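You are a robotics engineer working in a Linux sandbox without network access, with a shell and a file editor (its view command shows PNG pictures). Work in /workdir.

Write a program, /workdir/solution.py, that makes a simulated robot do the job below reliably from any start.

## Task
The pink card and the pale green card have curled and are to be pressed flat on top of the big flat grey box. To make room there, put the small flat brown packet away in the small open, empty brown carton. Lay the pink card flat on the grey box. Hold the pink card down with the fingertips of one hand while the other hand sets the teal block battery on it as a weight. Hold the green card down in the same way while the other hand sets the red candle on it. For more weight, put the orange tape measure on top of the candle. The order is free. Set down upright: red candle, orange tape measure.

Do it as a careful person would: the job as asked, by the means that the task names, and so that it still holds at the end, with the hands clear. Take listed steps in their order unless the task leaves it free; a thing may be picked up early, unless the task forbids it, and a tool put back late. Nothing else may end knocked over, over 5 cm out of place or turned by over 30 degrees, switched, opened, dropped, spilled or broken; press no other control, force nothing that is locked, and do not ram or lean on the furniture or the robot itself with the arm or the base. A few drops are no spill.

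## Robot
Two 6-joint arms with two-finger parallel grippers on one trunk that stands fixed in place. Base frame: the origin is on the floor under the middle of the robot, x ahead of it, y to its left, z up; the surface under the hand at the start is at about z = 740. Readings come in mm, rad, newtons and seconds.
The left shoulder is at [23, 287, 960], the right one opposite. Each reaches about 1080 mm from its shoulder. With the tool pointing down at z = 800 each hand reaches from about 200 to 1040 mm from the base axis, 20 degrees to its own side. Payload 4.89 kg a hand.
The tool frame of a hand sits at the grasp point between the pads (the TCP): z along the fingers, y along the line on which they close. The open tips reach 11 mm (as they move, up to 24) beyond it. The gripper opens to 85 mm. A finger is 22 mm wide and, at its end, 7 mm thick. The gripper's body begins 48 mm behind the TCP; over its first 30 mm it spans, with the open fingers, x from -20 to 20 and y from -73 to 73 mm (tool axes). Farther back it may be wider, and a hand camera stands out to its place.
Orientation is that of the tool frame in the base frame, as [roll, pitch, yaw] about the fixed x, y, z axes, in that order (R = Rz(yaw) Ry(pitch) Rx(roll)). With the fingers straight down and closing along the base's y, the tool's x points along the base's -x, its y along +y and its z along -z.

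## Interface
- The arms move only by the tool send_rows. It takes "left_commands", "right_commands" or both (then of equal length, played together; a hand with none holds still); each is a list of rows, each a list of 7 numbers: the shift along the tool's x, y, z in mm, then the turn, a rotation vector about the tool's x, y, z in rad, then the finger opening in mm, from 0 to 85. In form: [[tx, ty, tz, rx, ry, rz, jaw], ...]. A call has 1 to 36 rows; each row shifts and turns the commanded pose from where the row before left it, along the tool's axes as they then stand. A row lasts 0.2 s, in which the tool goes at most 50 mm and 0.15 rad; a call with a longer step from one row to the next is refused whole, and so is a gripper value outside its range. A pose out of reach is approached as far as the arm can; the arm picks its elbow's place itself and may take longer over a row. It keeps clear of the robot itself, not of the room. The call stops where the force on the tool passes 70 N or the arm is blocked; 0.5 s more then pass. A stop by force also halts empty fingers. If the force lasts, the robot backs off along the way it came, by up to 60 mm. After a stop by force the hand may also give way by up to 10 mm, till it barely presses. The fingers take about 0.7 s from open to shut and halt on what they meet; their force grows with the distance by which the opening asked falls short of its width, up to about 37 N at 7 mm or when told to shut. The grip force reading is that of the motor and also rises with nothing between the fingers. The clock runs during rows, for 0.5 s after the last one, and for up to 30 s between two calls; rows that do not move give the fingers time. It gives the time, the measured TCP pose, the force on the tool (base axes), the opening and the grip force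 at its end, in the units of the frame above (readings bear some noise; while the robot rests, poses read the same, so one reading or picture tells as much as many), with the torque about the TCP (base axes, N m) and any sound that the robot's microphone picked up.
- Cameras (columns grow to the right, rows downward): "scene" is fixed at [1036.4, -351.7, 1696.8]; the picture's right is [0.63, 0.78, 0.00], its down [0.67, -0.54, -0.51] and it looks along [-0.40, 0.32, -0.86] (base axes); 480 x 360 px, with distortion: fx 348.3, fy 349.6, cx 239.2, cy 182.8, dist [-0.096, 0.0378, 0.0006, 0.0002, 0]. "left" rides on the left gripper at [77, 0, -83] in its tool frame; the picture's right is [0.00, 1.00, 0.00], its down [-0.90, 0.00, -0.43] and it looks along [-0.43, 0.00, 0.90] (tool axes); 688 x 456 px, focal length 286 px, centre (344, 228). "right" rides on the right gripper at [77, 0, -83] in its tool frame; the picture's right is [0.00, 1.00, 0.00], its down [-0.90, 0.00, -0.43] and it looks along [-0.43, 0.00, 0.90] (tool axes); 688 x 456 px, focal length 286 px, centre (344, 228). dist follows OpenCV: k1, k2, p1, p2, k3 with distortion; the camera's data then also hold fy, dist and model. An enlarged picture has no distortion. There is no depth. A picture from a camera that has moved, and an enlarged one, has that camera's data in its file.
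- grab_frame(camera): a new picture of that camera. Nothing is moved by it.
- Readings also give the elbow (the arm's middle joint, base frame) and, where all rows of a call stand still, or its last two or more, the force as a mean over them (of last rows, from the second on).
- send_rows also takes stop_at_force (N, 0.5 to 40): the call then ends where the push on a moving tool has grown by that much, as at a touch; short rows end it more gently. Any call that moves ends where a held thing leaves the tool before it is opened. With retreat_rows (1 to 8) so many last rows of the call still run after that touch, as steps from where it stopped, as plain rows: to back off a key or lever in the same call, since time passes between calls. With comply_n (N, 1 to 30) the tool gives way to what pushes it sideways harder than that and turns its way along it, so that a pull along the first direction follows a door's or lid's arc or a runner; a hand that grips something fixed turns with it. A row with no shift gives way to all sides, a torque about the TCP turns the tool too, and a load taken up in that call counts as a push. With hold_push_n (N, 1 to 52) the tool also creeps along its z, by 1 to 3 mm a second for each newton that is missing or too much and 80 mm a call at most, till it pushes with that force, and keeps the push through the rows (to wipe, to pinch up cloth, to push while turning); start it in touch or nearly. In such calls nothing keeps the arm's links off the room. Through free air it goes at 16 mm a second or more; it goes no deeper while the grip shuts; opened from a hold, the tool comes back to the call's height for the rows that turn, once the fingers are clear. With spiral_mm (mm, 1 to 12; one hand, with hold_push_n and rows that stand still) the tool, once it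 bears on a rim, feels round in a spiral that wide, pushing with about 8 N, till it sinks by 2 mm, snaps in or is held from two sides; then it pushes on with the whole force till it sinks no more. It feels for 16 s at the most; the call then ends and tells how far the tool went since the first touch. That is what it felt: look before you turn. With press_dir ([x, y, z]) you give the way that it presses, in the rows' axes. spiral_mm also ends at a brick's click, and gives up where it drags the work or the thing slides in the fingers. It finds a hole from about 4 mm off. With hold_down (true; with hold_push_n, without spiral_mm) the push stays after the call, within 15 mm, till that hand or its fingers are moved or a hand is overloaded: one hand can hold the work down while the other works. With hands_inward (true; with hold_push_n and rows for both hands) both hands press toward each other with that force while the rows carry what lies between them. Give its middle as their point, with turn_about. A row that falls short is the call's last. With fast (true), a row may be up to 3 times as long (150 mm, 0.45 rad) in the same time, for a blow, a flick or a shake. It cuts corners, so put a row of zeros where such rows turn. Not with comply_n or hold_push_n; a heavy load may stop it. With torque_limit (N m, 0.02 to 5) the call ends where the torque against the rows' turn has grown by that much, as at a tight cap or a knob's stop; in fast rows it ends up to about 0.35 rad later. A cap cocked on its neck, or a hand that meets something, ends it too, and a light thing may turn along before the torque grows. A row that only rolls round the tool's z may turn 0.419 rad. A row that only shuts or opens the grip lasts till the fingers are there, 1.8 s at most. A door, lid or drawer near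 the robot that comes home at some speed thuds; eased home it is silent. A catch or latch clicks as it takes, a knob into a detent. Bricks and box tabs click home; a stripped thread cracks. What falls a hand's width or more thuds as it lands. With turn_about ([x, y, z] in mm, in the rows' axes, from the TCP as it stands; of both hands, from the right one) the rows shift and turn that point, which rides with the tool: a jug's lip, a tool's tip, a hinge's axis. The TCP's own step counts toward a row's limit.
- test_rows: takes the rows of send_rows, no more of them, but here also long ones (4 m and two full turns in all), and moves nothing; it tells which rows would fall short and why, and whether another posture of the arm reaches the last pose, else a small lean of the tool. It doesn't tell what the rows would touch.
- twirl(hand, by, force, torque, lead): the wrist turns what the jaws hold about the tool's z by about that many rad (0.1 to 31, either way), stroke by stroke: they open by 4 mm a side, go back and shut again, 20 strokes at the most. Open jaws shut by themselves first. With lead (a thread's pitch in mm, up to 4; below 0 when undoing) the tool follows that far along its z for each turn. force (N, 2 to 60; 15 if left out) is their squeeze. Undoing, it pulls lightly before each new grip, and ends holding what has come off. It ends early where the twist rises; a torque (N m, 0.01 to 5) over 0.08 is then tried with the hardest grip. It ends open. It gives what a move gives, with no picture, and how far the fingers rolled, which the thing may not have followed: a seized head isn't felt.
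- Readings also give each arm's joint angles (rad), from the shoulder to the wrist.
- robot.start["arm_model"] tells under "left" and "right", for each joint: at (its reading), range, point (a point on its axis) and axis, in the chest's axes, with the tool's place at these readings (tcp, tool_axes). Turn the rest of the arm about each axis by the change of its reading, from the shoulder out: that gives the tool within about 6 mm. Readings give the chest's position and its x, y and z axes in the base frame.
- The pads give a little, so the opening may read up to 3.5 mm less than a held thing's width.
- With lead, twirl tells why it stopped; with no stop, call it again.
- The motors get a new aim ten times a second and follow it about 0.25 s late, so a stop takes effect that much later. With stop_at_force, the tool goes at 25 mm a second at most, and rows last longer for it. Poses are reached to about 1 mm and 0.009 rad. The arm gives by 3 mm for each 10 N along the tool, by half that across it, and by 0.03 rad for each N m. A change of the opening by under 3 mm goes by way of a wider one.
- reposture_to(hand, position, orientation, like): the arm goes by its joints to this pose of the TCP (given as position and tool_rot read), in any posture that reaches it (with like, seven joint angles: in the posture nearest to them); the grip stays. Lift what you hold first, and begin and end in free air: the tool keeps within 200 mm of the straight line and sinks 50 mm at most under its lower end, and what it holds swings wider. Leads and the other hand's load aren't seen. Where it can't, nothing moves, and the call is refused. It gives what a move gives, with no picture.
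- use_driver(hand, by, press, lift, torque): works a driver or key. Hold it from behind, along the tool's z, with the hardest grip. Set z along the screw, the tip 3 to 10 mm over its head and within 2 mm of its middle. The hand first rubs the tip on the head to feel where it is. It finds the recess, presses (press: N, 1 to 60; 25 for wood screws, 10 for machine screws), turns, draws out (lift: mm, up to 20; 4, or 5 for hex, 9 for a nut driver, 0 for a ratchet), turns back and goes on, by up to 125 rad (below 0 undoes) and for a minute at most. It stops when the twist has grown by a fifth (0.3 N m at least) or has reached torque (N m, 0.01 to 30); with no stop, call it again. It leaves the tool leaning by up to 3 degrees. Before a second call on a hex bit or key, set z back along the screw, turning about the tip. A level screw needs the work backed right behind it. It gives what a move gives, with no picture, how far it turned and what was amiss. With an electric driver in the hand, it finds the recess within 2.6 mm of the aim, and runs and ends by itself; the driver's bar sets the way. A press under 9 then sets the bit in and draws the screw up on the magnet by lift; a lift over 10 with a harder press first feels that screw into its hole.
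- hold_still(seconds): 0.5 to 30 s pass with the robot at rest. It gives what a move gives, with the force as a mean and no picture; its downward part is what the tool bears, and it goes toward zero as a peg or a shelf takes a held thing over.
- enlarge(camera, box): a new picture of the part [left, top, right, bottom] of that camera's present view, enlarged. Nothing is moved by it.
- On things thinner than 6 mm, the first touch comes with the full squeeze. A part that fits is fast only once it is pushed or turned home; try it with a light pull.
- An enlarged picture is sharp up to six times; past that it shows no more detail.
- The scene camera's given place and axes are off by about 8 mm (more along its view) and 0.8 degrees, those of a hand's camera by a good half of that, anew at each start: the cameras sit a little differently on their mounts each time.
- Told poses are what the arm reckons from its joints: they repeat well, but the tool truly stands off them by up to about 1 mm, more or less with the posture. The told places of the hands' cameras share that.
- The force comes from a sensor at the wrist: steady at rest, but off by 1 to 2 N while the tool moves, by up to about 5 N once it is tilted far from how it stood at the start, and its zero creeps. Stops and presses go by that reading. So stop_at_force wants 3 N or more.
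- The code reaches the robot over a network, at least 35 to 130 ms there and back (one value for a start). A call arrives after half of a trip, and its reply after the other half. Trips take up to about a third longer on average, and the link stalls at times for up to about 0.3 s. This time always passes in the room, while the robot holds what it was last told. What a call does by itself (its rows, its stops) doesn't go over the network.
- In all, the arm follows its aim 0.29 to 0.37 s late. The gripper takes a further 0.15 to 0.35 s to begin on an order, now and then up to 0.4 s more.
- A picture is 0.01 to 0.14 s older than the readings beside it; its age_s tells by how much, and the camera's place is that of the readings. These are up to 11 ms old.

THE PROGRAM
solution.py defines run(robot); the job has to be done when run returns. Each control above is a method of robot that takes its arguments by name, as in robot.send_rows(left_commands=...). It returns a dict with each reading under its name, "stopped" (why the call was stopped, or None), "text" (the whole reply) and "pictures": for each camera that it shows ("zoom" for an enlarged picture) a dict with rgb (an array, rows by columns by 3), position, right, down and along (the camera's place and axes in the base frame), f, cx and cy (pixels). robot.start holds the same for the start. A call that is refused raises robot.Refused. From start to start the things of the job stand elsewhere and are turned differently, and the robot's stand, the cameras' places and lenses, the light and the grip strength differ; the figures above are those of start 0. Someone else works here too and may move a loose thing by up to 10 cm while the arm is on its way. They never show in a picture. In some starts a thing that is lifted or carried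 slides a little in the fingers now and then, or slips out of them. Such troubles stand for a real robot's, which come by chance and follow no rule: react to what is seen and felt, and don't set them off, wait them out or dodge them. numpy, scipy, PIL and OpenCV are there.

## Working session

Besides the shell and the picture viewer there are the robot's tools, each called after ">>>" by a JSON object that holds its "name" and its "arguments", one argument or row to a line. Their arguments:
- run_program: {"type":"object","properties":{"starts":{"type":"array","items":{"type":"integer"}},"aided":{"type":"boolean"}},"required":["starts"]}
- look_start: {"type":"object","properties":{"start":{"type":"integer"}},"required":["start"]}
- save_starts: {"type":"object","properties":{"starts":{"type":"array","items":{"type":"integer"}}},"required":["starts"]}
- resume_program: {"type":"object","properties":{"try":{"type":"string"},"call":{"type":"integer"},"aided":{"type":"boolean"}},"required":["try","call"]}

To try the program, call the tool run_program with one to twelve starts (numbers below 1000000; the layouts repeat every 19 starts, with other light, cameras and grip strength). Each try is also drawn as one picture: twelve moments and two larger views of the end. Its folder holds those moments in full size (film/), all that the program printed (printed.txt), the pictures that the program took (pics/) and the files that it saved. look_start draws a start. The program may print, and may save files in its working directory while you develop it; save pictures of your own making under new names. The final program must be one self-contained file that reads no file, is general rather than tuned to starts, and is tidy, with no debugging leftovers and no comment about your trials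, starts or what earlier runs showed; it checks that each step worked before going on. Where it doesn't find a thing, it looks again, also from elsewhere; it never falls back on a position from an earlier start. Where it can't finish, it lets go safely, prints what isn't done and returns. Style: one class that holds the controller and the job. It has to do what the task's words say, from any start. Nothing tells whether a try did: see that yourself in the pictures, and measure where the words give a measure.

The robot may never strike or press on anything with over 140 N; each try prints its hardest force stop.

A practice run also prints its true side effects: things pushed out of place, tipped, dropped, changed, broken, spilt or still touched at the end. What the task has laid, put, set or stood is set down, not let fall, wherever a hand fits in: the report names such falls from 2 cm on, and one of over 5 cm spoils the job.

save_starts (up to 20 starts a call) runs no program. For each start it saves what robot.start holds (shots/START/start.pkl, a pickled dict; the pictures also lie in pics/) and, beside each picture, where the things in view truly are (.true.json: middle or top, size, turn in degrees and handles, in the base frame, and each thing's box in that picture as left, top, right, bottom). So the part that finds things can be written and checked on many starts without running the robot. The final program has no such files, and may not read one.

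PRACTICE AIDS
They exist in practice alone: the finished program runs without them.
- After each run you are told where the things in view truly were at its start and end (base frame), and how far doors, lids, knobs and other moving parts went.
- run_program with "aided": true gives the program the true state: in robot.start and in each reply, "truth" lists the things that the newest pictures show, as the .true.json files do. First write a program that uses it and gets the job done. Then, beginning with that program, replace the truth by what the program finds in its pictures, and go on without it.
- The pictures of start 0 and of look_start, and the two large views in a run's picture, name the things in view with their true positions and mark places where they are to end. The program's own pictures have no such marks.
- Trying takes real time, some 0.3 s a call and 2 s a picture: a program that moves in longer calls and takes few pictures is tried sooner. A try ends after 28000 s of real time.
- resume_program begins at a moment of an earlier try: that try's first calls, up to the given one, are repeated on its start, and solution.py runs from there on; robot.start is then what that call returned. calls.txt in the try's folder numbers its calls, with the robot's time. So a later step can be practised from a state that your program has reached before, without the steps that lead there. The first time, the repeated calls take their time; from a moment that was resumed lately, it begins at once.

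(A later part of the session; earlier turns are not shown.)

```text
there is no clear way to do the next step
there is no clear way to do the next step
Not in place: battery, candle, tape measure

start 29: the program ran to its end; ended at 283 s after 157 calls; force stops 0; side effects: none; picture: runs/008_start29/film.png
truly, at the start (base frame, mm): flat packet middle [690.0, 35.0, 839.0], turned -77.0 degrees; small brown carton inside top [610.0, -260.0, 744.0], turned 0.0 degrees; index card middle [485.0, 0.0, 852.0], turned 0.0 degrees; box of napkin rings middle [748.0, 49.0, 785.0], turned 13.0 degrees; teal nine volt battery middle [470.0, 460.0, 748.0], turned -90.0 degrees; green index card middle [824.0, -5.0, 830.0], turned -77.0 degrees; red pillar candle middle [842.0, 314.0, 775.0], turned 41.0 degrees; orange tape measure middle [853.0, -175.0, 774.0], turned 159.0 degrees; sewing machine winder spindle middle [640.0, 554.0, 1046.0], turned to -0.0 degrees (shut 0.0, open 360.0); small brown carton left flap middle [546.0, -260.0, 885.0], turned to 100.1 degrees (shut 0.0, open 150.0); sewing machine bobbin winder middle [640.0, 562.0, 1043.0], slid to 0.0 (shut 0.0, open 12.0); sewing machine hand wheel middle [665.0, 491.0, 980.0], turned to -0.0 degrees (shut 0.0, open 360.0); sewing machine stitch dial middle [587.0, 573.0, 980.0], turned to 0.0 degrees (shut 0.0, open 144.0); small brown carton middle [610.0, -260.0, 790.0], turned 0.0 degrees; sewing machine reverse button middle [597.0, 531.0, 875.0], slid to -0.0 (shut 0.0, open 3.0); computer tower middle [677.0, -512.0, 928.0], turned -89.0 degrees
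truly, at the end (base frame, mm): flat packet middle [610.0, -300.0, 775.0], turned 180.0 degrees; small brown carton inside top [610.0, -260.0, 744.0], turned 0.0 degrees; index card middle [706.0, 107.0, 831.0], turned 9.0 degrees; box of napkin rings middle [748.0, 49.0, 785.0], turned 13.0 degrees; teal nine volt battery middle [716.0, 110.0, 841.0], turned -156.0 degrees; green index card middle [824.0, -5.0, 830.0], turned -77.0 degrees; red pillar candle middle [819.0, 8.0, 866.0], turned -127.0 degrees; orange tape measure middle [819.0, 10.0, 935.0], turned 176.0 degrees; computer tower disc tray middle [526.0, -515.0, 1064.0], slid to 0.0 (shut 0.0, open 140.0); computer tower eject button middle [469.0, -571.0, 1042.0], slid to -0.0 (shut 0.0, open 3.0); sewing machine winder spindle middle [640.0, 554.0, 1046.0], turned to -0.0 degrees (shut 0.0, open 360.0); sewing machine bobbin winder middle [640.0, 562.0, 1043.0], slid to 0.0 (shut 0.0, open 12.0); sewing machine hand wheel middle [665.0, 491.0, 980.0], turned to -0.0 degrees (shut 0.0, open 360.0); computer tower power button middle [467.0, -516.0, 920.0], slid to -0.0 (shut 0.0, open 3.0); small white box front flap middle [400.0, 309.0, 864.0], turned to 92.0 degrees (shut 0.0, open 150.0)
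truly, parts that move: sewing machine winder spindle turns from 0 (shut) to 360 (open) degrees: -0 at the start, -0 to -0 on the way, -0 at the end; small brown carton left flap turns from 0 (shut) to 150 (open) degrees: 100.1 at the start, 100.1 to 100.1 on the way, 100.1 at the end; sewing machine bobbin winder slides from 0 (shut) to 12 (open) mm: 0 at the start, 0 to 0 on the way, 0 at the end; sewing machine hand wheel turns from 0 (shut) to 360 (open) degrees: -0 at the start, -0 to -0 on the way, -0 at the end; sewing machine stitch dial turns from 0 (shut) to 144 (open) degrees: 0 at the start, 0 to 0 on the way, 0 at the end; sewing machine reverse button slides from 0 (shut) to 3 (open) mm: -0 at the start, -0 to -0 on the way, -0 at the end; sewing machine start and stop button slides from 0 (shut) to 3 (open) mm: -0 at the start, -0 to -0 on the way, -0 at the end; small white box front flap turns from 0 (shut) to 150 (open) degrees: 92 at the start, 92 to 92 on the way, 92 at the end
The job is done.

start 30: the program ran to its end; ended at 583 s after 305 calls; force stops 0; side effects: none; picture: runs/008_start30/film.png
truly, at the start (base frame, mm): flat packet middle [813.0, 127.0, 839.0], turned -94.0 degrees; small brown carton inside top [560.0, -360.0, 744.0], turned 0.0 degrees; index card middle [435.0, -100.0, 852.0], turned 0.0 degrees; box of napkin rings middle [873.0, 123.0, 785.0], turned -4.0 degrees; teal nine volt battery middle [420.0, 360.0, 748.0], turned -90.0 degrees; green index card middle [930.0, 49.0, 830.0], turned -94.0 degrees; red pillar candle middle [770.0, 365.0, 775.0], turned -42.0 degrees; orange tape measure middle [575.0, -163.0, 774.0], turned 159.0 degrees; sewing machine winder spindle middle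 [590.0, 454.0, 1046.0], turned to -0.0 degrees (shut 0.0, open 360.0); sewing machine hand wheel middle [615.0, 391.0, 980.0], turned to -0.0 degrees (shut 0.0, open 360.0); sewing machine bobbin winder middle [590.0, 462.0, 1043.0], slid to 0.0 (shut 0.0, open 12.0); sewing machine stitch dial middle [537.0, 473.0, 980.0], turned to 0.0 degrees (shut 0.0, open 144.0); sewing machine reverse button middle [547.0, 431.0, 875.0], slid to -0.0 (shut 0.0, open 3.0); sewing machine start and stop button middle [544.0, 476.0, 875.0], slid to -0.0 (shut 0.0, open 3.0); sewing machine power switch middle [572.0, 395.0, 825.0], slid to 0.0 (shut 0.0, open 14.0); small brown carton left flap middle [496.0, -360.0, 885.0], turned to 100.1 degrees (shut 0.0, open 150.0)
truly, at the end (base frame, mm): flat packet middle [552.0, -409.0, 788.0], turned 180.0 degrees; small brown carton inside top [560.0, -360.0, 744.0], turned 0.0 degrees; index card middle [855.0, 156.0, 831.0], turned 41.0 degrees; box of napkin rings middle [873.0, 123.0, 785.0], turned -4.0 degrees; teal nine volt battery middle [867.0, 165.0, 841.0], turned -139.0 degrees; green index card middle [930.0, 49.0, 830.0], turned -94.0 degrees; red pillar candle middle [927.0, 60.0, 866.0], turned -154.0 degrees; orange tape measure middle [928.0, 61.0, 935.0], turned 6.0 degrees; sewing machine winder spindle middle [590.0, 454.0, 1046.0], turned to 0.0 degrees (shut 0.0, open 360.0); sewing machine bobbin winder middle [590.0, 462.0, 1043.0], slid to 0.0 (shut 0.0, open 12.0); computer tower disc tray middle [476.0, -615.0, 1064.0], slid to 0.0 (shut 0.0, open 140.0); sewing machine hand wheel middle [615.0, 391.0, 980.0], turned to 0.0 degrees (shut 0.0, open 360.0); small brown carton left flap middle [495.0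, -360.0, 885.0], turned to 100.1 degrees (shut 0.0, open 150.0); computer tower middle [627.0, -612.0, 928.0], turned -89.0 degrees; sewing machine middle [594.0, 596.0, 908.0], turned -86.0 degrees
truly, parts that move: sewing machine winder spindle turns from 0 (shut) to 360 (open) degrees: -0 at the start, -0 to -0 on the way, 0 at the end; sewing machine hand wheel turns from 0 (shut) to 360 (open) degrees: -0 at the start, -0 to -0 on the way, 0 at the end; sewing machine bobbin winder slides from 0 (shut) to 12 (open) mm: 0 at the start, 0 to 0 on the way, 0 at the end; sewing machine stitch dial turns from 0 (shut) to 144 (open) degrees: 0 at the start, 0 to 0 on the way, 0 at the end; sewing machine reverse button slides from 0 (shut) to 3 (open) mm: -0 at the start, -0 to -0 on the way, -0 at the end; sewing machine start and stop button slides from 0 (shut) to 3 (open) mm: -0 at the start, -0 to -0 on the way, -0 at the end; sewing machine power switch slides from 0 (shut) to 14 (open) mm: 0 at the start, 0 to 0 on the way, 0 at the end; small brown carton left flap turns from 0 (shut) to 150 (open) degrees: 100.1 at the start, 100.1 to 100.1 on the way, 100.1 at the end
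things do not stay where they were seen
things do not stay where they were seen
the candle was not gripped (stopped in row 16 (left hand): the arm was blocked (forearm on something outside); the commanded pose is now the measured one)
it found no way there; nothing moved
the left arm did not arrive (it fell short)
The job is done.

start 31: the program ran to its end; ended at 449 s after 289 calls; force stops 0; side effects: none; picture: runs/008_start31/film.png
truly, at the start (base frame, mm): flat packet middle [662.0, 76.0, 839.0], turned -174.0 degrees; small brown carton inside top [560.0, -360.0, 744.0], turned 0.0 degrees; index card middle [435.0, -100.0, 852.0], turned 0.0 degrees; box of napkin rings middle [668.0, 16.0, 785.0], turned -84.0 degrees; teal nine volt battery middle [420.0, 360.0, 748.0], turned -90.0 degrees; green index card middle [605.0, -53.0, 830.0], turned -174.0 degrees; red pillar candle middle [769.0, 356.0, 775.0], turned 140.0 degrees; orange tape measure middle [566.0, -199.0, 774.0], turned -162.0 degrees; sewing machine hand wheel middle [615.0, 391.0, 980.0], turned to -0.0 degrees (shut 0.0, open 360.0); sewing machine winder spindle middle [590.0, 454.0, 1046.0], turned to -0.0 degrees (shut 0.0, open 360.0); small white box front flap middle [350.0, 209.0, 864.0], turned to 92.0 degrees (shut 0.0, open 150.0); sewing machine bobbin winder middle [590.0, 462.0, 1043.0], slid to 0.0 (shut 0.0, open 12.0); sewing machine reverse button middle [547.0, 431.0, 875.0], slid to -0.0 (shut 0.0, open 3.0); sewing machine power switch middle [572.0, 395.0, 825.0], slid to 0.0 (shut 0.0, open 14.0); small white box middle [395.0, 215.0, 782.0], turned -82.0 degrees; recipe tin lid middle [445.0, -100.0, 843.0], turned to -0.0 degrees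 (shut 0.0, open 100.0)
truly, at the end (base frame, mm): flat packet middle [551.0, -415.0, 789.0], turned 180.0 degrees; small brown carton inside top [560.0, -360.0, 744.0], turned 0.0 degrees; index card middle [638.0, 74.0, 831.0], turned 37.0 degrees; box of napkin rings middle [668.0, 16.0, 785.0], turned -84.0 degrees; teal nine volt battery middle [648.0, 80.0, 841.0], turned -143.0 degrees; green index card middle [605.0, -53.0, 830.0], turned -174.0 degrees; red pillar candle middle [594.0, -54.0, 866.0], turned 111.0 degrees; orange tape measure middle [594.0, -55.0, 935.0], turned -150.0 degrees; sewing machine winder spindle middle [590.0, 454.0, 1046.0], turned to -0.0 degrees (shut 0.0, open 360.0); sewing machine bobbin winder middle [590.0, 462.0, 1043.0], slid to 0.0 (shut 0.0, open 12.0); sewing machine stitch dial middle [537.0, 473.0, 980.0], turned to 0.0 degrees (shut 0.0, open 144.0); sewing machine hand wheel middle [615.0, 391.0, 980.0], turned to -0.0 degrees (shut 0.0, open 360.0); sewing machine start and stop button middle [544.0, 476.0, 875.0], slid to -0.0 (shut 0.0, open 3.0); small brown carton left flap middle [495.0, -360.0, 885.0], turned to 100.1 degrees (shut 0.0, open 150.0); sewing machine reverse button middle [547.0, 431.0, 875.0], slid to -0.0 (shut 0.0, open 3.0); computer tower middle [627.0, -612.0, 928.0], turned -89.0 degrees
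truly, parts that move: sewing machine hand wheel turns from 0 (shut) to 360 (open) degrees: -0 at the start, -0 to -0 on the way, -0 at the end; sewing machine winder spindle turns from 0 (shut) to 360 (open) degrees: -0 at the start, -0 to -0 on the way, -0 at the end; small white box front flap turns from 0 (shut) to 150 (open) degrees: 92 at the start, 92 to 92 on the way, 92 at the end; sewing machine bobbin winder slides from 0 (shut) to 12 (open) mm: 0 at the start, 0 to 0 on the way, 0 at the end; sewing machine reverse button slides from 0 (shut) to 3 (open) mm: -0 at the start, -0 to -0 on the way, -0 at the end; sewing machine power switch slides from 0 (shut) to 14 (open) mm: 0 at the start, 0 to 0 on the way, 0 at the end; recipe tin lid turns from 0 (shut) to 100 (open) degrees: -0 at the start, -0 to -0 on the way, -0 at the end; small brown carton left flap turns from 0 (shut) to 150 (open) degrees: 100.1 at the start, 100.1 to 100.1 on the way, 100.1 at the end
things do not stay where they were seen
things do not stay where they were seen
The job is done.

start 33: the program ran to its end; ended at 546 s after 312 calls; force stops 0; side effects: orange tape tipped; sale card broken; picture: runs/008_start33/film.png
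truly, at the start (base frame, mm): flat packet middle [715.0, -270.0, 839.0], turned 99.0 degrees; small brown carton inside top [510.0, -610.0, 744.0], turned 0.0 degrees; index card middle [385.0, -350.0, 852.0], turned 0.0 degrees; box of napkin rings middle [656.0, -279.0, 785.0], turned -171.0 degrees; teal nine volt battery middle [370.0, 110.0, 748.0], turned -90.0 degrees; green index card middle [584.0, -220.0, 830.0], turned 99.0 degrees; red pillar candle middle [725.0, 139.0, 775.0], turned 151.0 degrees; orange tape measure middle [705.0, -577.0, 774.0], turned -15.0 degrees; sewing machine hand wheel middle [565.0, 141.0, 980.0], turned to -0.0 degrees (shut 0.0, open 360.0); sewing machine winder spindle middle [540.0, 204.0, 1046.0], turned to -0.0 degrees (shut 0.0, open 360.0); sewing machine bobbin winder middle [540.0, 212.0, 1043.0], slid to 0.0 (shut 0.0, open 12.0); small brown carton left flap middle [446.0, -610.0, 885.0], turned to 100.1 degrees (shut 0.0, open 150.0); sewing machine reverse button middle [497.0, 181.0, 875.0], slid to -0.0 (shut 0.0, open 3.0); sewing machine power switch middle [522.0, 145.0, 825.0], slid to 0.0 (shut 0.0, open 14.0); sewing machine start and stop button middle [494.0, 226.0, 875.0], slid to -0.0 (shut 0.0, open 3.0); small white box front flap middle [300.0, -41.0, 864.0], turned to 92.0 degrees (shut 0.0, open 150.0)
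truly, at the end (base frame, mm): flat packet middle [510.0, -614.0, 775.0], turned 180.0 degrees; small brown carton inside top [510.0, -610.0, 744.0], turned 0.0 degrees; index card middle [601.0, -337.0, 832.0], turned 148.0 degrees; box of napkin rings middle [656.0, -279.0, 785.0], turned -171.0 degrees; teal nine volt battery middle [619.0, -350.0, 841.0], turned -47.0 degrees; green index card middle [584.0, -220.0, 830.0], turned 99.0 degrees; red pillar candle middle [586.0, -233.0, 866.0], turned -157.0 degrees; orange tape measure middle [589.0, -232.0, 931.0], turned -76.0 degrees; recipe tin lid middle [395.0, -350.0, 843.0], turned to -0.0 degrees (shut 0.0, open 100.0); recipe tin middle [400.0, -350.0, 790.0], turned -90.0 degrees; small brown carton left flap middle [446.0, -610.0, 885.0], turned to 100.1 degrees (shut 0.0, open 150.0); small brown carton middle [510.0, -610.0, 790.0], turned 0.0 degrees; small white box front flap middle [300.0, -41.0, 864.0], turned to 92.0 degrees (shut 0.0, open 150.0); monitor middle [920.0, -495.0, 930.0], turned -87.0 degrees; small white box middle [345.0, -35.0, 782.0], turned -82.0 degrees
truly, parts that move: sewing machine hand wheel turns from 0 (shut) to 360 (open) degrees: -0 at the start, -0 to -0 on the way, -0 at the end; sewing machine winder spindle turns from 0 (shut) to 360 (open) degrees: -0 at the start, -0 to -0 on the way, -0 at the end; sewing machine bobbin winder slides from 0 (shut) to 12 (open) mm: 0 at the start, 0 to 0 on the way, 0 at the end; small brown carton left flap turns from 0 (shut) to 150 (open) degrees: 100.1 at the start, 100.1 to 100.1 on the way, 100.1 at the end; sewing machine reverse button slides from 0 (shut) to 3 (open) mm: -0 at the start, -0 to -0 on the way, -0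 at the end; sewing machine power switch slides from 0 (shut) to 14 (open) mm: 0 at the start, 0 to 0 on the way, 0 at the end; sewing machine start and stop button slides from 0 (shut) to 3 (open) mm: -0 at the start, -0 to -0 on the way, -0 at the end; small white box front flap turns from 0 (shut) to 150 (open) degrees: 92 at the start, 92 to 92 on the way, 92 at the end
the tape measure slipped out of the fingers
things do not stay where they were seen
the left arm did not arrive (it fell short)
the left arm did not arrive (it fell short)
The job is done.

start 34: the program ran to its end; ended at 290 s after 158 calls; force stops 0; side effects: none; picture: runs/008_start34/film.png
truly, at the start (base frame, mm): flat packet middle [682.0, 69.0, 839.0], turned 170.0 degrees; small brown carton inside top [560.0, -360.0, 744.0], turned 0.0 degrees; index card middle [435.0, -100.0, 852.0], turned 0.0 degrees; box of napkin rings middle [672.0, 10.0, 785.0], turned -100.0 degrees; teal nine volt battery middle [420.0, 360.0, 748.0], turned -90.0 degrees; green index card middle [593.0, -40.0, 830.0], turned 170.0 degrees; red pillar candle middle [737.0, 320.0, 775.0], turned -89.0 degrees; orange tape measure middle [848.0, -248.0, 774.0], turned -169.0 degrees; sewing machine winder spindle middle [590.0, 454.0, 1046.0], turned to -0.0 degrees (shut 0.0, open 360.0); sewing machine hand wheel middle [615.0, 391.0, 980.0], turned to -0.0 degrees (shut 0.0, open 360.0); sewing machine bobbin winder middle [590.0, 462.0, 1043.0], slid to 0.0 (shut 0.0, open 12.0); sewing machine stitch dial middle [537.0, 473.0, 980.0], turned to 0.0 degrees (shut 0.0, open 144.0); recipe tin lid middle [445.0, -100.0, 843.0], turned to -0.0 degrees (shut 0.0, open 100.0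); small brown carton left flap middle [496.0, -360.0, 885.0], turned to 100.1 degrees (shut 0.0, open 150.0); sewing machine reverse button middle [547.0, 431.0, 875.0], slid to -0.0 (shut 0.0, open 3.0); small white box front flap middle [350.0, 209.0, 864.0], turned to 92.0 degrees (shut 0.0, open 150.0)
truly, at the end (base frame, mm): flat packet middle [560.0, -400.0, 775.0], turned 180.0 degrees; small brown carton inside top [560.0, -360.0, 744.0], turned 0.0 degrees; index card middle [721.0, 64.0, 831.0], turned 35.0 degrees; box of napkin rings middle [672.0, 10.0, 785.0], turned -100.0 degrees; teal nine volt battery middle [734.0, 70.0, 841.0], turned -145.0 degrees; green index card middle [593.0, -40.0, 830.0], turned 171.0 degrees; red pillar candle middle [579.0, -37.0, 866.0], turned -145.0 degrees; orange tape measure middle [584.0, -34.0, 935.0], turned -144.0 degrees; sewing machine winder spindle middle [590.0, 454.0, 1046.0], turned to -0.0 degrees (shut 0.0, open 360.0); sewing machine bobbin winder middle [590.0, 462.0, 1043.0], slid to 0.0 (shut 0.0, open 12.0); computer tower disc tray middle [476.0, -615.0, 1064.0], slid to 0.0 (shut 0.0, open 140.0); sewing machine stitch dial middle [537.0, 473.0, 980.0], turned to 0.0 degrees (shut 0.0, open 144.0); computer tower eject button middle [419.0, -671.0, 1042.0], slid to -0.0 (shut 0.0, open 3.0); sewing machine hand wheel middle [615.0, 391.0, 980.0], turned to -0.0 degrees (shut 0.0, open 360.0); computer tower power button middle [417.0, -616.0, 920.0], slid to -0.0 (shut 0.0, open 3.0); small brown carton left flap middle [496.0, -360.0, 885.0], turned to 100.1 degrees (shut 0.0, open 150.0)
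truly, parts that move: sewing machine winder spindle turns from 0 (shut) to 360 (open) degrees: -0 at the start, -0 to -0 on the way, -0 at the end; sewing machine hand wheel turns from 0 (shut) to 360 (open) degrees: -0 at the start, -0 to -0 on the way, -0 at the end; sewing machine bobbin winder slides from 0 (shut) to 12 (open) mm: 0 at the start, 0 to 0 on the way, 0 at the end; sewing machine stitch dial turns from 0 (shut) to 144 (open) degrees: 0 at the start, 0 to 0 on the way, 0 at the end; recipe tin lid turns from 0 (shut) to 100 (open) degrees: -0 at the start, -0 to -0 on the way, -0 at the end; small brown carton left flap turns from 0 (shut) to 150 (open) degrees: 100.1 at the start, 100.1 to 100.1 on the way, 100.1 at the end; sewing machine reverse button slides from 0 (shut) to 3 (open) mm: -0 at the start, -0 to -0 on the way, -0 at the end; small white box front flap turns from 0 (shut) to 150 (open) degrees: 92 at the start, 92 to 92 on the way, 92 at the end
The job is done.

start 35: the program ran to its end; ended at 627 s after 327 calls; force stops 0; side effects: none; picture: runs/008_start35/film.png
truly, at the start (base frame, mm): flat packet middle [810.0, 52.0, 839.0], turned 87.0 degrees; small brown carton inside top [510.0, -410.0, 744.0], turned 0.0 degrees; index card middle [385.0, -150.0, 852.0], turned 0.0 degrees; box of napkin rings middle [750.0, 55.0, 785.0], turned 177.0 degrees; teal nine volt battery middle [370.0, 310.0, 748.0], turned -90.0 degrees; green index card middle [692.0, 128.0, 830.0], turned 87.0 degrees; red pillar candle middle [632.0, 265.0, 775.0], turned 156.0 degrees; orange tape measure middle [525.0, -167.0, 774.0], turned -84.0 degrees; sewing machine hand wheel middle [565.0, 341.0, 980.0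], turned to -0.0 degrees (shut 0.0, open 360.0); sewing machine winder spindle middle [540.0, 404.0, 1046.0], turned to -0.0 degrees (shut 0.0, open 360.0); sewing machine bobbin winder middle [540.0, 412.0, 1043.0], slid to 0.0 (shut 0.0, open 12.0); sewing machine stitch dial middle [487.0, 423.0, 980.0], turned to 0.0 degrees (shut 0.0, open 144.0); recipe tin lid middle [395.0, -150.0, 843.0], turned to -0.0 degrees (shut 0.0, open 100.0); sewing machine reverse button middle [497.0, 381.0, 875.0], slid to -0.0 (shut 0.0, open 3.0); sewing machine power switch middle [522.0, 345.0, 825.0], slid to 0.0 (shut 0.0, open 14.0); sewing machine start and stop button middle [494.0, 426.0, 875.0], slid to -0.0 (shut 0.0, open 3.0)
truly, at the end (base frame, mm): flat packet middle [510.0, -396.0, 775.0], turned 0.0 degrees; small brown carton inside top [510.0, -410.0, 744.0], turned 0.0 degrees; index card middle [815.0, 50.0, 831.0], turned 78.0 degrees; box of napkin rings middle [750.0, 55.0, 785.0], turned 177.0 degrees; teal nine volt battery middle [817.0, 65.0, 841.0], turned -102.0 degrees; green index card middle [692.0, 128.0, 830.0], turned 87.0 degrees; red pillar candle middle [691.0, 143.0, 866.0], turned 139.0 degrees; orange tape measure middle [690.0, 141.0, 935.0], turned -180.0 degrees; sewing machine winder spindle middle [540.0, 404.0, 1046.0], turned to -0.0 degrees (shut 0.0, open 360.0); sewing machine bobbin winder middle [540.0, 412.0, 1043.0], slid to 0.0 (shut 0.0, open 12.0); sewing machine hand wheel middle [565.0, 341.0, 980.0], turned to -0.0 degrees (shut 0.0, open 360.0); small brown carton left flap middle [446.0, -410.0, 885.0], turned to 100.1 degrees (shut 0.0, open 150.0); sewing machine middle [544.0, 546.0, 908.0], turned -86.0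 degrees; computer tower middle [577.0, -662.0, 928.0], turned -89.0 degrees
truly, parts that move: sewing machine hand wheel turns from 0 (shut) to 360 (open) degrees: -0 at the start, -0 to -0 on the way, -0 at the end; sewing machine winder spindle turns from 0 (shut) to 360 (open) degrees: -0 at the start, -0 to -0 on the way, -0 at the end; sewing machine bobbin winder slides from 0 (shut) to 12 (open) mm: 0 at the start, 0 to 0 on the way, 0 at the end; sewing machine stitch dial turns from 0 (shut) to 144 (open) degrees: 0 at the start, 0 to 0 on the way, 0 at the end; recipe tin lid turns from 0 (shut) to 100 (open) degrees: -0 at the start, -0 to -0 on the way, -0 at the end; sewing machine reverse button slides from 0 (shut) to 3 (open) mm: -0 at the start, -0 to -0 on the way, -0 at the end; sewing machine power switch slides from 0 (shut) to 14 (open) mm: 0 at the start, 0 to 0 on the way, 0 at the end; sewing machine start and stop button slides from 0 (shut) to 3 (open) mm: -0 at the start, -0 to -0 on the way, -0 at the end
the right arm did not arrive (it fell short)
it found no way there; nothing moved
the left arm did not arrive (it fell short)
the tape measure met nothing on its way down
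the tape measure met nothing on its way down
the tape measure met nothing on its way down
the tape measure met nothing on its way down
the tape measure met nothing on its way down
The job is done.

start 36: the program ran to its end; ended at 569 s after 305 calls; force stops 0; side effects: none; picture: runs/008_start36/film.png
truly, at the start (base frame, mm): flat packet middle [611.0, -62.0, 839.0], turned -87.0 degrees; small brown carton inside top [560.0, -360.0, 744.0], turned 0.0 degrees; index card middle [435.0, -100.0, 852.0], turned 0.0 degrees; box of napkin rings middle [671.0, -59.0, 785.0], turned 3.0 degrees; teal nine volt battery middle [420.0, 360.0, 748.0], turned -90.0 degrees; green index card middle [736.0, -126.0, 830.0], turned -87.0 degrees; red pillar candle middle [539.0, 290.0, 775.0], turned -85.0 degrees; orange tape measure middle [811.0, -245.0, 774.0], turned 63.0 degrees; small brown carton left flap middle [496.0, -360.0, 885.0], turned to 100.1 degrees (shut 0.0, open 150.0); sewing machine hand wheel middle [615.0, 391.0, 980.0], turned to -0.0 degrees (shut 0.0, open 360.0); sewing machine winder spindle middle [590.0, 454.0, 1046.0], turned to -0.0 degrees (shut 0.0, open 360.0); sewing machine bobbin winder middle [590.0, 462.0, 1043.0], slid to 0.0 (shut 0.0, open 12.0); computer tower middle [627.0, -612.0, 928.0], turned -89.0 degrees; small brown carton middle [560.0, -360.0, 790.0], turned 0.0 degrees; sewing machine stitch dial middle [537.0, 473.0, 980.0], turned to 0.0 degrees (shut 0.0, open 144.0); small white box front flap middle [350.0, 209.0, 864.0], turned to 92.0 degrees (shut 0.0, open 150.0)
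truly, at the end (base frame, mm): flat packet middle [560.0, -407.0, 775.0], turned 0.0 degrees; index card middle [618.0, -3.0, 831.0], turned 17.0 degrees; box of napkin rings middle [671.0, -59.0, 785.0], turned 3.0 degrees; teal nine volt battery middle [632.0, 1.0, 841.0], turned -164.0 degrees; green index card middle [738.0, -126.0, 830.0], turned -88.0 degrees; red pillar candle middle [737.0, -141.0, 866.0], turned -112.0 degrees; orange tape measure middle [735.0, -138.0, 935.0], turned 113.0 degrees; sewing machine winder spindle middle [590.0, 454.0, 1046.0], turned to -0.0 degrees (shut 0.0, open 360.0); sewing machine bobbin winder middle [590.0, 462.0, 1043.0], slid to 0.0 (shut 0.0, open 12.0); sewing machine hand wheel middle [615.0, 391.0, 980.0], turned to -0.0 degrees (shut 0.0, open 360.0); computer tower disc tray middle [476.0, -615.0, 1064.0], slid to 0.0 (shut 0.0, open 140.0); computer tower eject button middle [419.0, -671.0, 1042.0], slid to -0.0 (shut 0.0, open 3.0); sewing machine middle [594.0, 596.0, 908.0], turned -86.0 degrees; small brown carton left flap middle [495.0, -360.0, 885.0], turned to 100.1 degrees (shut 0.0, open 150.0); computer tower power button middle [417.0, -616.0, 920.0], slid to -0.0 (shut 0.0, open 3.0)
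truly, parts that move: small brown carton left flap turns from 0 (shut) to 150 (open) degrees: 100.1 at the start, 100.1 to 100.1 on the way, 100.1 at the end; sewing machine hand wheel turns from 0 (shut) to 360 (open) degrees: -0 at the start, -0 to -0 on the way, -0 at the end; sewing machine winder spindle turns from 0 (shut) to 360 (open) degrees: -0 at the start, -0 to -0 on the way, -0 at the end; sewing machine bobbin winder slides from 0 (shut) to 12 (open) mm: 0 at the start, 0 to 0 on the way, 0 at the end; sewing machine stitch dial turns from 0 (shut) to 144 (open) degrees: 0 at the start, 0 to 0 on the way, 0 at the end; small white box front flap turns from 0 (shut) to 150 (open) degrees: 92 at the start, 92 to 92 on the way, 92 at the end; computer tower disc tray slides from 0 (shut) to 140 (open) mm: 0 at the start, 0 to 0 on the way, 0 at the end; computer tower eject button slides from 0 (shut) to 3 (open) mm: -0 at the start, -0 to -0 on the way, -0 at the end
the battery met nothing on its way down
the candle was not gripped (the fingers closed on something else)
there is no clear way to do the next step
there is no clear way to do the next step
The job is done.

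start 37: the program ran to its end; ended at 394 s after 260 calls; force stops 0; side effects: pillar candle tipped; picture: runs/008_start37/film.png
truly, at the start (base frame, mm): flat packet middle [672.0, 84.0, 839.0], turned 179.0 degrees; small brown carton inside top [560.0, -360.0, 744.0], turned 0.0 degrees; index card middle [435.0, -100.0, 852.0], turned 0.0 degrees; box of napkin rings middle [671.0, 24.0, 785.0], turned -91.0 degrees; teal nine volt battery middle [424.0, 365.0, 748.0], turned -84.0 degrees; green index card middle [600.0, -37.0, 830.0], turned 179.0 degrees; red pillar candle middle [681.0, 258.0, 775.0], turned -37.0 degrees; orange tape measure middle [704.0, -231.0, 774.0], turned -98.0 degrees; sewing machine hand wheel middle [615.0, 391.0, 980.0], turned to -0.0 degrees (shut 0.0, open 360.0); sewing machine winder spindle middle [590.0, 454.0, 1046.0], turned to -0.0 degrees (shut 0.0, open 360.0); sewing machine bobbin winder middle [590.0, 462.0, 1043.0], slid to 0.0 (shut 0.0, open 12.0); sewing machine stitch dial middle [537.0, 473.0, 980.0], turned to 0.0 degrees (shut 0.0, open 144.0); small white box front flap middle [350.0, 209.0, 864.0], turned to 92.0 degrees (shut 0.0, open 150.0); recipe tin lid middle [445.0, -100.0, 843.0], turned to -0.0 degrees (shut 0.0, open 100.0); small brown carton left flap middle [496.0, -360.0, 885.0], turned to 100.1 degrees (shut 0.0, open 150.0); sewing machine reverse button middle [547.0, 431.0, 875.0], slid to -0.0 (shut 0.0, open 3.0)
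truly, at the end (base frame, mm): flat packet middle [560.0, -399.0, 775.0], turned -180.0 degrees; small brown carton inside top [560.0, -360.0, 744.0], turned 0.0 degrees; index card middle [684.0, 84.0, 831.0], turned 29.0 degrees; box of napkin rings middle [671.0, 24.0, 785.0], turned -91.0 degrees; teal nine volt battery middle [697.0, 89.0, 841.0], turned -151.0 degrees; green index card middle [601.0, -37.0, 830.0], turned 179.0 degrees; red pillar candle middle [588.0, -34.0, 860.0], turned -73.0 degrees; orange tape measure middle [584.0, -36.0, 924.0], turned -89.0 degrees; sewing machine winder spindle middle [590.0, 454.0, 1046.0], turned to -0.0 degrees (shut 0.0, open 360.0); sewing machine bobbin winder middle [590.0, 462.0, 1043.0], slid to 0.0 (shut 0.0, open 12.0); sewing machine hand wheel middle [615.0, 391.0, 980.0], turned to -0.0 degrees (shut 0.0, open 360.0); sewing machine stitch dial middle [537.0, 473.0, 980.0], turned to 0.0 degrees (shut 0.0, open 144.0)
truly, parts that move: sewing machine hand wheel turns from 0 (shut) to 360 (open) degrees: -0 at the start, -0 to -0 on the way, -0 at the end; sewing machine winder spindle turns from 0 (shut) to 360 (open) degrees: -0 at the start, -0 to -0 on the way, -0 at the end; sewing machine bobbin winder slides from 0 (shut) to 12 (open) mm: 0 at the start, 0 to 0 on the way, 0 at the end; sewing machine stitch dial turns from 0 (shut) to 144 (open) degrees: 0 at the start, 0 to 0 on the way, 0 at the end; small white box front flap turns from 0 (shut) to 150 (open) degrees: 92 at the start, 92 to 92 on the way, 92 at the end; recipe tin lid turns from 0 (shut) to 100 (open) degrees: -0 at the start, -0 to -0 on the way, -0 at the end; small brown carton left flap turns from 0 (shut) to 150 (open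) degrees: 100.1 at the start, 100.1 to 100.1 on the way, 100.1 at the end; sewing machine reverse button slides from 0 (shut) to 3 (open) mm: -0 at the start, -0 to -0 on the way, -0 at the end
the candle slipped out of the fingers
the tape measure met nothing on its way down
the tape measure met nothing on its way down
the tape measure slipped out of the fingers
Traceback (most recent call last):
  File "solution.py", line 1527, in run
    try: c.do_job()
         ~~~~~~~~^^
  File "solution.py", line 1416, in do_job
    self.attempt(partial(self.work_on, due[0], steps[due[0]], tries[due[0]]))
    ~~~~~~~~~~~~^^^^^^^^^^^^^^^^^^^^^^^^^^^^^^^^^^^^^^^^^^^^^^^^^^^^^^^^^^^^^
  File "solution.py", line 1385, in attempt
    step()
    ~~~~^^
  File "solution.py", line 1462, in outer
    try: r = inner(c, *a, **k)
             ~~~~~^^^^^^^^^^^^
  File "solution.py", line 1404, in work_on
    step()
    ~~~~^^
  File "solution.py", line 1462, in outer
    try: r = inner(c, *a, **k)
             ~~~~~^^^^^^^^^^^^
  File "solution.py", line 1357, in top_candle
    hand = self.take(name, partial(self.plan_put, name, ways))
  File "solution.py", line 1462, in outer
    try: r = inner(c, *a, **k)
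             ~~~~~^^^^^^^^^^^^
  File "solution.py", line 1188, in take
    hand, option, (before, grip, lifted) = self.approach(
                                           ~~~~~~~~~~~~~^
  File "solution.py", line 1159, in approach
    choice = choose()
  File "solution.py", line 1181, in choose
    choice = self.choose_pick(name, plan_put)
  File "solution.py", line 1063, in choose_pick
    puts[key] = plan_put(hand, grasps[option], widths[option], q[-1])[0]
                ~~~~~~~~^^^^^^^^^^^^^^^^^^^^^^^^^^^^^^^^^^^^^^^^^^^^^
  File "solution.py", line 1121, in plan_put
    poses, penalty = ways(grasp)
                     ~~~~^^^^^^^
  File "solution.py", line 1346, in ways
    return self.stack_ways(name, grasp, "candle")
           ~~~~~~~~~~~~~~~^^^^^^^^^^^^^^^^^^^^^^^
  File "solution.py", line 1109, in stack_ways
    spot = self.at[base] @ shift(along, 0, (THINGS[base]["size"][2] + high) / 2)
           ~~~~~~~^^^^^^
KeyError: 'candle'

start 23: the program ran to its end; ended at 312 s after 173 calls; force stops 0; side effects: none; picture: runs/008_start23/film.png
truly, at the start (base frame, mm): flat packet middle [600.0, -101.0, 839.0], turned -2.0 degrees; small brown carton inside top [510.0, -410.0, 744.0], turned 0.0 degrees; index card middle [385.0, -150.0, 852.0], turned 0.0 degrees; box of napkin rings middle [602.0, -41.0, 785.0], turned 88.0 degrees; teal nine volt battery middle [381.0, 324.0, 748.0], turned -85.0 degrees; green index card middle [674.0, 19.0, 830.0], turned -2.0 degrees; red pillar candle middle [718.0, 314.0, 775.0], turned -146.0 degrees; orange tape measure middle [638.0, -269.0, 774.0], turned -17.0 degrees; sewing machine hand wheel middle [565.0, 341.0, 980.0], turned to -0.0 degrees (shut 0.0, open 360.0); sewing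 machine winder spindle middle [540.0, 404.0, 1046.0], turned to -0.0 degrees (shut 0.0, open 360.0); sewing machine bobbin winder middle [540.0, 412.0, 1043.0], slid to 0.0 (shut 0.0, open 12.0); sewing machine stitch dial middle [487.0, 423.0, 980.0], turned to 0.0 degrees (shut 0.0, open 144.0); small brown carton left flap middle [446.0, -410.0, 885.0], turned to 100.1 degrees (shut 0.0, open 150.0); sewing machine reverse button middle [497.0, 381.0, 875.0], slid to -0.0 (shut 0.0, open 3.0); sewing machine start and stop button middle [494.0, 426.0, 875.0], slid to -0.0 (shut 0.0, open 3.0); sewing machine power switch middle [522.0, 345.0, 825.0], slid to 0.0 (shut 0.0, open 14.0)
truly, at the end (base frame, mm): flat packet middle [510.0, -399.0, 775.0], turned 0.0 degrees; small brown carton inside top [510.0, -410.0, 744.0], turned 0.0 degrees; index card middle [565.0, -95.0, 831.0], turned 54.0 degrees; box of napkin rings middle [602.0, -41.0, 785.0], turned 88.0 degrees; teal nine volt battery middle [574.0, -83.0, 841.0], turned -126.0 degrees; green index card middle [674.0, 18.0, 830.0], turned -2.0 degrees; red pillar candle middle [662.0, 20.0, 866.0], turned 167.0 degrees; orange tape measure middle [661.0, 22.0, 935.0], turned 73.0 degrees; sewing machine winder spindle middle [540.0, 404.0, 1046.0], turned to -0.0 degrees (shut 0.0, open 360.0); sewing machine bobbin winder middle [540.0, 412.0, 1043.0], slid to 0.0 (shut 0.0, open 12.0); sewing machine stitch dial middle [487.0, 423.0, 980.0], turned to 0.0 degrees (shut 0.0, open 144.0); sewing machine hand wheel middle [565.0, 341.0, 980.0], turned to -0.0 degrees (shut 0.0, open 360.0); small brown carton left flap middle [446.0, -410.0, 885.0], turned to 100.1 degrees (shut 0.0, open 150.0);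 sewing machine start and stop button middle [494.0, 426.0, 875.0], slid to -0.0 (shut 0.0, open 3.0); sewing machine middle [544.0, 546.0, 908.0], turned -86.0 degrees; computer tower middle [577.0, -662.0, 928.0], turned -89.0 degrees
truly, parts that move: sewing machine hand wheel turns from 0 (shut) to 360 (open) degrees: -0 at the start, -0 to -0 on the way, -0 at the end; sewing machine winder spindle turns from 0 (shut) to 360 (open) degrees: -0 at the start, -0 to -0 on the way, -0 at the end; sewing machine bobbin winder slides from 0 (shut) to 12 (open) mm: 0 at the start, 0 to 0 on the way, 0 at the end; sewing machine stitch dial turns from 0 (shut) to 144 (open) degrees: 0 at the start, 0 to 0 on the way, 0 at the end; small brown carton left flap turns from 0 (shut) to 150 (open) degrees: 100.1 at the start, 100.1 to 100.1 on the way, 100.1 at the end; sewing machine reverse button slides from 0 (shut) to 3 (open) mm: -0 at the start, -0 to -0 on the way, -0 at the end; sewing machine start and stop button slides from 0 (shut) to 3 (open) mm: -0 at the start, -0 to -0 on the way, -0 at the end; sewing machine power switch slides from 0 (shut) to 14 (open) mm: 0 at the start, 0 to 0 on the way, 0 at the end
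there is no clear way to do the next step
The job is done.
```

```bash
cd /workdir/runs && for s in 25 27 33 37; do echo "== $s"; grep -n -B5 -A7 "slipped" 008_start$s/log.txt | head -16 | cut -c1-260; done
```

```text
== 25
111- 237.8 #134    =settle 1.26
112- 244.7 #137    =set_jaw 21.00 right <[650.5, -153.4, 788.2] y-86 z[0.01, -0.13, -0.99]> gap 36.0 F[-0.3, 0.6, 0.4]
113- 246.4 #138   carry right . .
114- 246.4 #138     make_way left A
115- 250.2 #140       stop: stopped in row 7 (right hand): the held thing left the tool; the commanded pose is now the measured one | ['heard: thud']
116: 252.6 #140     !! travel RuntimeError('the tape measure slipped out of the fingers') 
117- 252.6 #140 work_on tape measure . 1
118- 252.6 #140  find tape measure
119- 254.3 #141    =travel right <[604.0, 62.3, 1011.4] y-60 z[-0.0, -0.01, -1.0]> gap 85.0 F[0.3, 0.2, -1.0] q[ 0.54  0.57  1.17  1.73  1.57 -1.55]
120- 254.3 #141   =watch right
121- 254.3 #142   =track tape measure False <[628.8, 18.9, 864.0] y0 z[0.0, 0.0, 1.0]> TRUE [656.0, -122.0, 774.0] y9.0 t0 []
122- 254.3 #142     make_way right [[ 0.25  0.14  1.65  2.1   1.26 -0.75]]
123- 261.9 #144    =travel left <[599.0, 70.6, 1108.0] y120 z[0.21, -0.36, -0.91]> gap 84.4 F[-0.8, 1.2, -0.5] q[ 0.25  0.14  1.65  2.1   1.27 -0.75]
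== 27
65- 174.7 #91        stop: stopped in row 9 (right hand): the force on the tool changed by as much as was asked; the commanded pose now lies on the row's line, as far along as the tool got | []
66- 177.1 #91     =touch_down 0.32 right <[632.7, 374.3, 857.9] y-160 z[0.47, 0.17, -0.87]> gap 0.0 F[0.2, -0.6, 1.3]
67- 179.0 #92    =hold_down right <[632.6, 374.4, 857.4] y-160 z[0.47, 0.17, -0.86]> gap 0.0 F[-0.1, -1.8, 7.5]
68- 179.0 #92    carry left . . A
69- 179.0 #93        stop: stopped in row 9 (left hand): the held thing left the tool; the commanded pose is now the measured one | ['heard: thud, thud']
70: 181.5 #93      !! travel RuntimeError('the battery slipped out of the fingers') 
71- 182.8 #94  work_on battery . 1
72- 182.8 #94   find battery
73- 184.8 #95     =travel left <[338.8, 785.1, 860.4] y-90 z[0.0, -0.42, -0.91]> gap 85.0 F[-0.2, -1.1, 0.9] q[-1.28  0.31  1.93  1.82  1.45  0.26]
74- 184.8 #95    =watch left
75- 184.8 #96    =track battery False <[340.0, 677.6, 748.5] y0 z[0.0, 0.0, 1.0]> TRUE [555.0, 491.0, 8.0] y89.0 t180 []
76- 190.3 #97     =travel left <[522.9, 572.6, 886.2] y150 z[-0.62, 0.36, -0.7]> gap 85.0 F[0.3, -2.6, 1.2] q[-0.33  0.48  1.7   1.59  2.13 -0.68]
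77- 190.3 #97    =watch left
== 33
113- 257.1 #134    =settle 2.97
114- 258.7 #135    =travel right <[709.8, -566.7, 863.8] y-106 z[-0.03, -0.12, -0.99]> gap 60.9 F[-0.3, -0.1, 0.3] q[-0.38  0.56  1.59  2.17  1.7  -1.67]
115- 258.7 #137     =track tape measure True <[703.6, -577.8, 774.0] y85 z[0.0, 0.0, 1.0]> TRUE [705.0, -577.0, 774.0] y-15.0 t0 [0.75,0.34]
116- 258.7 #137    =settle 3.56
117- 266.1 #140    =set_jaw 21.00 right <[704.2, -576.8, 789.2] y-95 z[-0.01, -0.13, -0.99]> gap 36.7 F[-0.2, 0.1, 0.6]
118: 267.9 #141    !! take RuntimeError('the tape measure slipped out of the fingers') 
119- 267.9 #141 work_on tape measure . 1
120- 267.9 #141  find tape measure
121- 270.1 #142    =travel right <[702.9, -526.8, 920.8] y-90 z[-0.0, -0.0, -1.0]> gap 85.0 F[0.0, 0.6, -0.4] q[-0.37  0.46  1.58  2.04  1.57 -1.94]
122- 270.1 #142   =watch right
123- 270.1 #143   =track tape measure True <[704.2, -575.9, 774.0] y84 z[0.0, 0.0, 1.0]> TRUE [702.0, -576.0, 774.0] y-5.0 t0 [0.84]
124- 270.1 #143  top_candle
125- 270.1 #143   take tape measure .
== 37
84- 177.8 #108    =settle 1.03
85- 184.2 #111    =set_jaw 45.00 right <[679.6, 256.1, 786.2] y-150 z[0.11, 0.07, -0.99]> gap 59.5 F[0.2, -0.3, 0.8]
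86- 185.9 #112   find green card
87- 185.9 #112      make_way right [[ 0.58  0.5   1.37  1.86  1.57 -2.04]]
88- 185.9 #113         stop: stopped in row 10 (right hand): the held thing left the tool; the commanded pose is now the measured one | []
89: 188.5 #113       !! make_way RuntimeError('the candle slipped out of the fingers') 
90- 188.5 #113 work_on candle . 1
91- 188.5 #113  find candle
92- 191.1 #114    =travel right <[576.6, 47.2, 922.1] y150 z[0.0, 0.01, -1.0]> gap 85.0 F[-0.2, 0.5, -0.1] q[0.54 0.55 1.44 1.99 1.57 1.06]
93- 191.1 #114   =watch right
94- 191.1 #115   =track candle False <[534.6, 71.2, 775.0] y0 z[0.0, 0.0, 1.0]> TRUE [614.0, 215.0, 770.0] y-1.0 t90 [0.46]
95- 191.1 #115     make_way right [[ 0.21  0.43  1.33  1.43  1.28 -2.46]]
96- 198.7 #117    =travel left <[586.7, 100.6, 1020.4] y30 z[-0.37, -0.21, -0.91]> gap 84.8 F[1.1, -0.5, -0.2] q[ 0.21  0.43  1.33  1.43  1.28 -2.46]
--
164- 334.8 #207   !! top_candle RuntimeError('the tape measure met nothing on its way down') 
165- 334.8 #207 work_on tape measure . 2
```

```bash
cd /workdir/runs && cut -c1-230 008_start27/log.txt | sed -n '50,69p;78,84p' ; grep -E "^(8[0-9]|9[0-3]) " 008_start27/texts.txt | cut -c1-700 | tail -3
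```

```text
 139.9 #74     =track pink card True <[664.0, 411.6, 830.5] y49 z[0.0, 0.0, 1.0]> TRUE [665.0, 409.0, 831.0] y50.0 t0 [0.96]
 139.9 #74  work_on battery . 0
 139.9 #74   weight_card battery
 139.9 #74    take battery .
 145.1 #75     =travel left <[421.0, 803.6, 806.2] y-90 z[0.0, -0.61, -0.79]> gap 51.1 F[-0.4, -1.6, 1.7] q[-1.19  0.62  1.65  1.64  1.34  0.31]
 145.1 #77      =track battery True <[418.0, 760.7, 748.5] y90 z[0.0, 0.0, 1.0]> TRUE [420.0, 760.0, 748.0] y-90.0 t0 [0.97,0.72]
 145.1 #77     =settle 4.88
 150.4 #80     =set_jaw 11.00 left <[416.8, 770.3, 768.8] y-90 z[-0.0, -0.61, -0.8]> gap 25.9 F[-0.1, -1.2, 2.5]
 152.1 #81    find pink card
 164.5 #84      =travel right <[570.3, 358.6, 942.8] y30 z[0.36, 0.21, -0.91]> gap 85.0 F[-0.3, -0.8, 0.2] q[ 0.88  0.98  0.78  2.17  1.72 -2.81]
 164.5 #84     =watch right
 164.5 #85     =track pink card True <[664.8, 409.0, 830.5] y50 z[0.0, 0.0, 1.0]> TRUE [665.0, 409.0, 831.0] y50.0 t0 [0.95]
 171.1 #86    =travel right <[631.7, 371.3, 907.3] y-160 z[0.47, 0.17, -0.87]> gap 0.0 F[-0.2, -0.3, -0.7] q[0.87 1.17 0.55 2.18 1.82 0.46]
 171.1 #88     =track pink card True <[666.1, 411.4, 830.5] y50 z[0.0, 0.0, 1.0]> TRUE [665.0, 409.0, 831.0] y50.0 t0 [0.94]
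 171.1 #88    =settle 2.69
 174.7 #91        stop: stopped in row 9 (right hand): the force on the tool changed by as much as was asked; the commanded pose now lies on the row's line, as far along as the tool got | []
 177.1 #91     =touch_down 0.32 right <[632.7, 374.3, 857.9] y-160 z[0.47, 0.17, -0.87]> gap 0.0 F[0.2, -0.6, 1.3]
 179.0 #92    =hold_down right <[632.6, 374.4, 857.4] y-160 z[0.47, 0.17, -0.86]> gap 0.0 F[-0.1, -1.8, 7.5]
 179.0 #92    carry left . . A
 179.0 #93        stop: stopped in row 9 (left hand): the held thing left the tool; the commanded pose is now the measured one | ['heard: thud, thud']
 190.3 #98    =track battery False <[340.0, 677.6, 748.5] y0 z[0.0, 0.0, 1.0]> TRUE [555.0, 491.0, 8.0] y89.0 t180 []
 197.4 #99     =travel left <[114.4, 807.3, 936.2] y-30 z[0.62, -0.35, -0.7]> gap 85.0 F[-0.5, 0.9, 1.1] q[-2.05  0.13  2.    1.44  1.18  0.42]
 197.4 #99    =watch left
 197.4 #100   =track battery False <[340.0, 677.6, 748.5] y0 z[0.0, 0.0, 1.0]> TRUE [555.0, 491.0, 8.0] y89.0 t180 [0.58]
 197.4 #100   look_round
 202.9 #101    =travel left <[505.1, 442.7, 1289.5] y180 z[-0.26, 0.0, -0.97]> gap 85.0 F[-0.4, -0.5, 0.3] q[-0.31  0.09  1.05  0.89  1.66 -0.3 ]
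 207.5 #102    =travel right <[497.4, -11.8, 1290.1] y180 z[-0.26, 0.01, -0.97]> gap 0.0 F[0.6, 1.1, 0.0] q[0.47 0.5  0.48 0.76 1.45 0.47]
91 send_rows {'stop_at_force': 4} time: 177.1 left_position: [418.3, 770.3, 823.6] left_tool_rot: [3.133, -0.658, -1.571] left_force: [-0.6, -1.2, 1.9] left_moment: [0.43, -0.11, 0.07] left_finger_gap: 25.9 left_finger_force: 21.3 left_joint angles: [-1.164, 0.539, 0.0, 1.73, 1.648, 1.333, 0.328] left_elbow: [153.0, 617.0, 1325.0] right_position: [632.7, 374.3, 857.9] right_tool_rot: [-3.136, 0.523, -2.791] right_force: [0.2, -0.6, 1.3] right_moment: [0.11, 0.01, 0.08] right_finger_gap: 0.0 right_finger_force: 12.4 right_joint angles: [0.873, 1.223, 0.0, 0.559, 2.243, 1.827, 0.463] right_elbow: [311.9, -110.0, 1104.9] right joints allow a turn about the tool's z of: [2.443, -3.491] chest pos
92 send_rows {'hold_push_n': 7, 'hold_down': True, 'press_dir': [0.49948135551864176, 0.004845028330180301, 0.8663110879988433]} time: 179.0 left_position: [418.3, 770.2, 823.7] left_tool_rot: [3.133, -0.658, -1.571] left_force: [-0.5, -1.3, 1.9] left_mean force: [-0.43, -1.24, 1.8] left_moment: [0.45, -0.1, 0.04] left_finger_gap: 25.9 left_finger_force: 21.7 left_joint angles: [-1.164, 0.539, 0.0, 1.73, 1.648, 1.333, 0.328] left_elbow: [153.0, 617.0, 1325.0] right_position: [632.6, 374.4, 857.4] right_tool_rot: [-3.138, 0.527, -2.792] right_force: [-0.1, -1.8, 7.5] right_mean force: [-0.21, -1.54, 5.51] right_still pressing with: 7 right_moment: [0.12, -0.02, 0.07] right_finger_gap: 0.0 rig
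93 send_rows {} time: 181.5 left_position: [338.8, 687.1, 1053.2] left_tool_rot: [-3.14, -0.647, -1.578] left_force: [1.2, -2.0, 1.6] left_moment: [0.43, 0.09, -0.05] left_finger_gap: 11.2 left_finger_force: 0.0 left_joint angles: [-1.25, 0.037, 0.0, 1.74, 1.154, 1.381, 0.253] left_elbow: [71.9, 433.0, 1384.8] right_position: [632.7, 374.7, 857.4] right_tool_rot: [-3.14, 0.526, -2.794] right_force: [-2.4, 0.5, 5.6] right_still pressing with: 7 right_moment: [0.07, 0.02, 0.03] right_finger_gap: 0.0 right_finger_force: 11.9 right_joint angles: [0.873, 1.223, 0.0, 0.56, 2.248, 1.827, 0.464] right_elbow: [310.9, -108.8, 1104.9] left joints allow a turn about the tool's z of: [3.316, -2.793] ches
```

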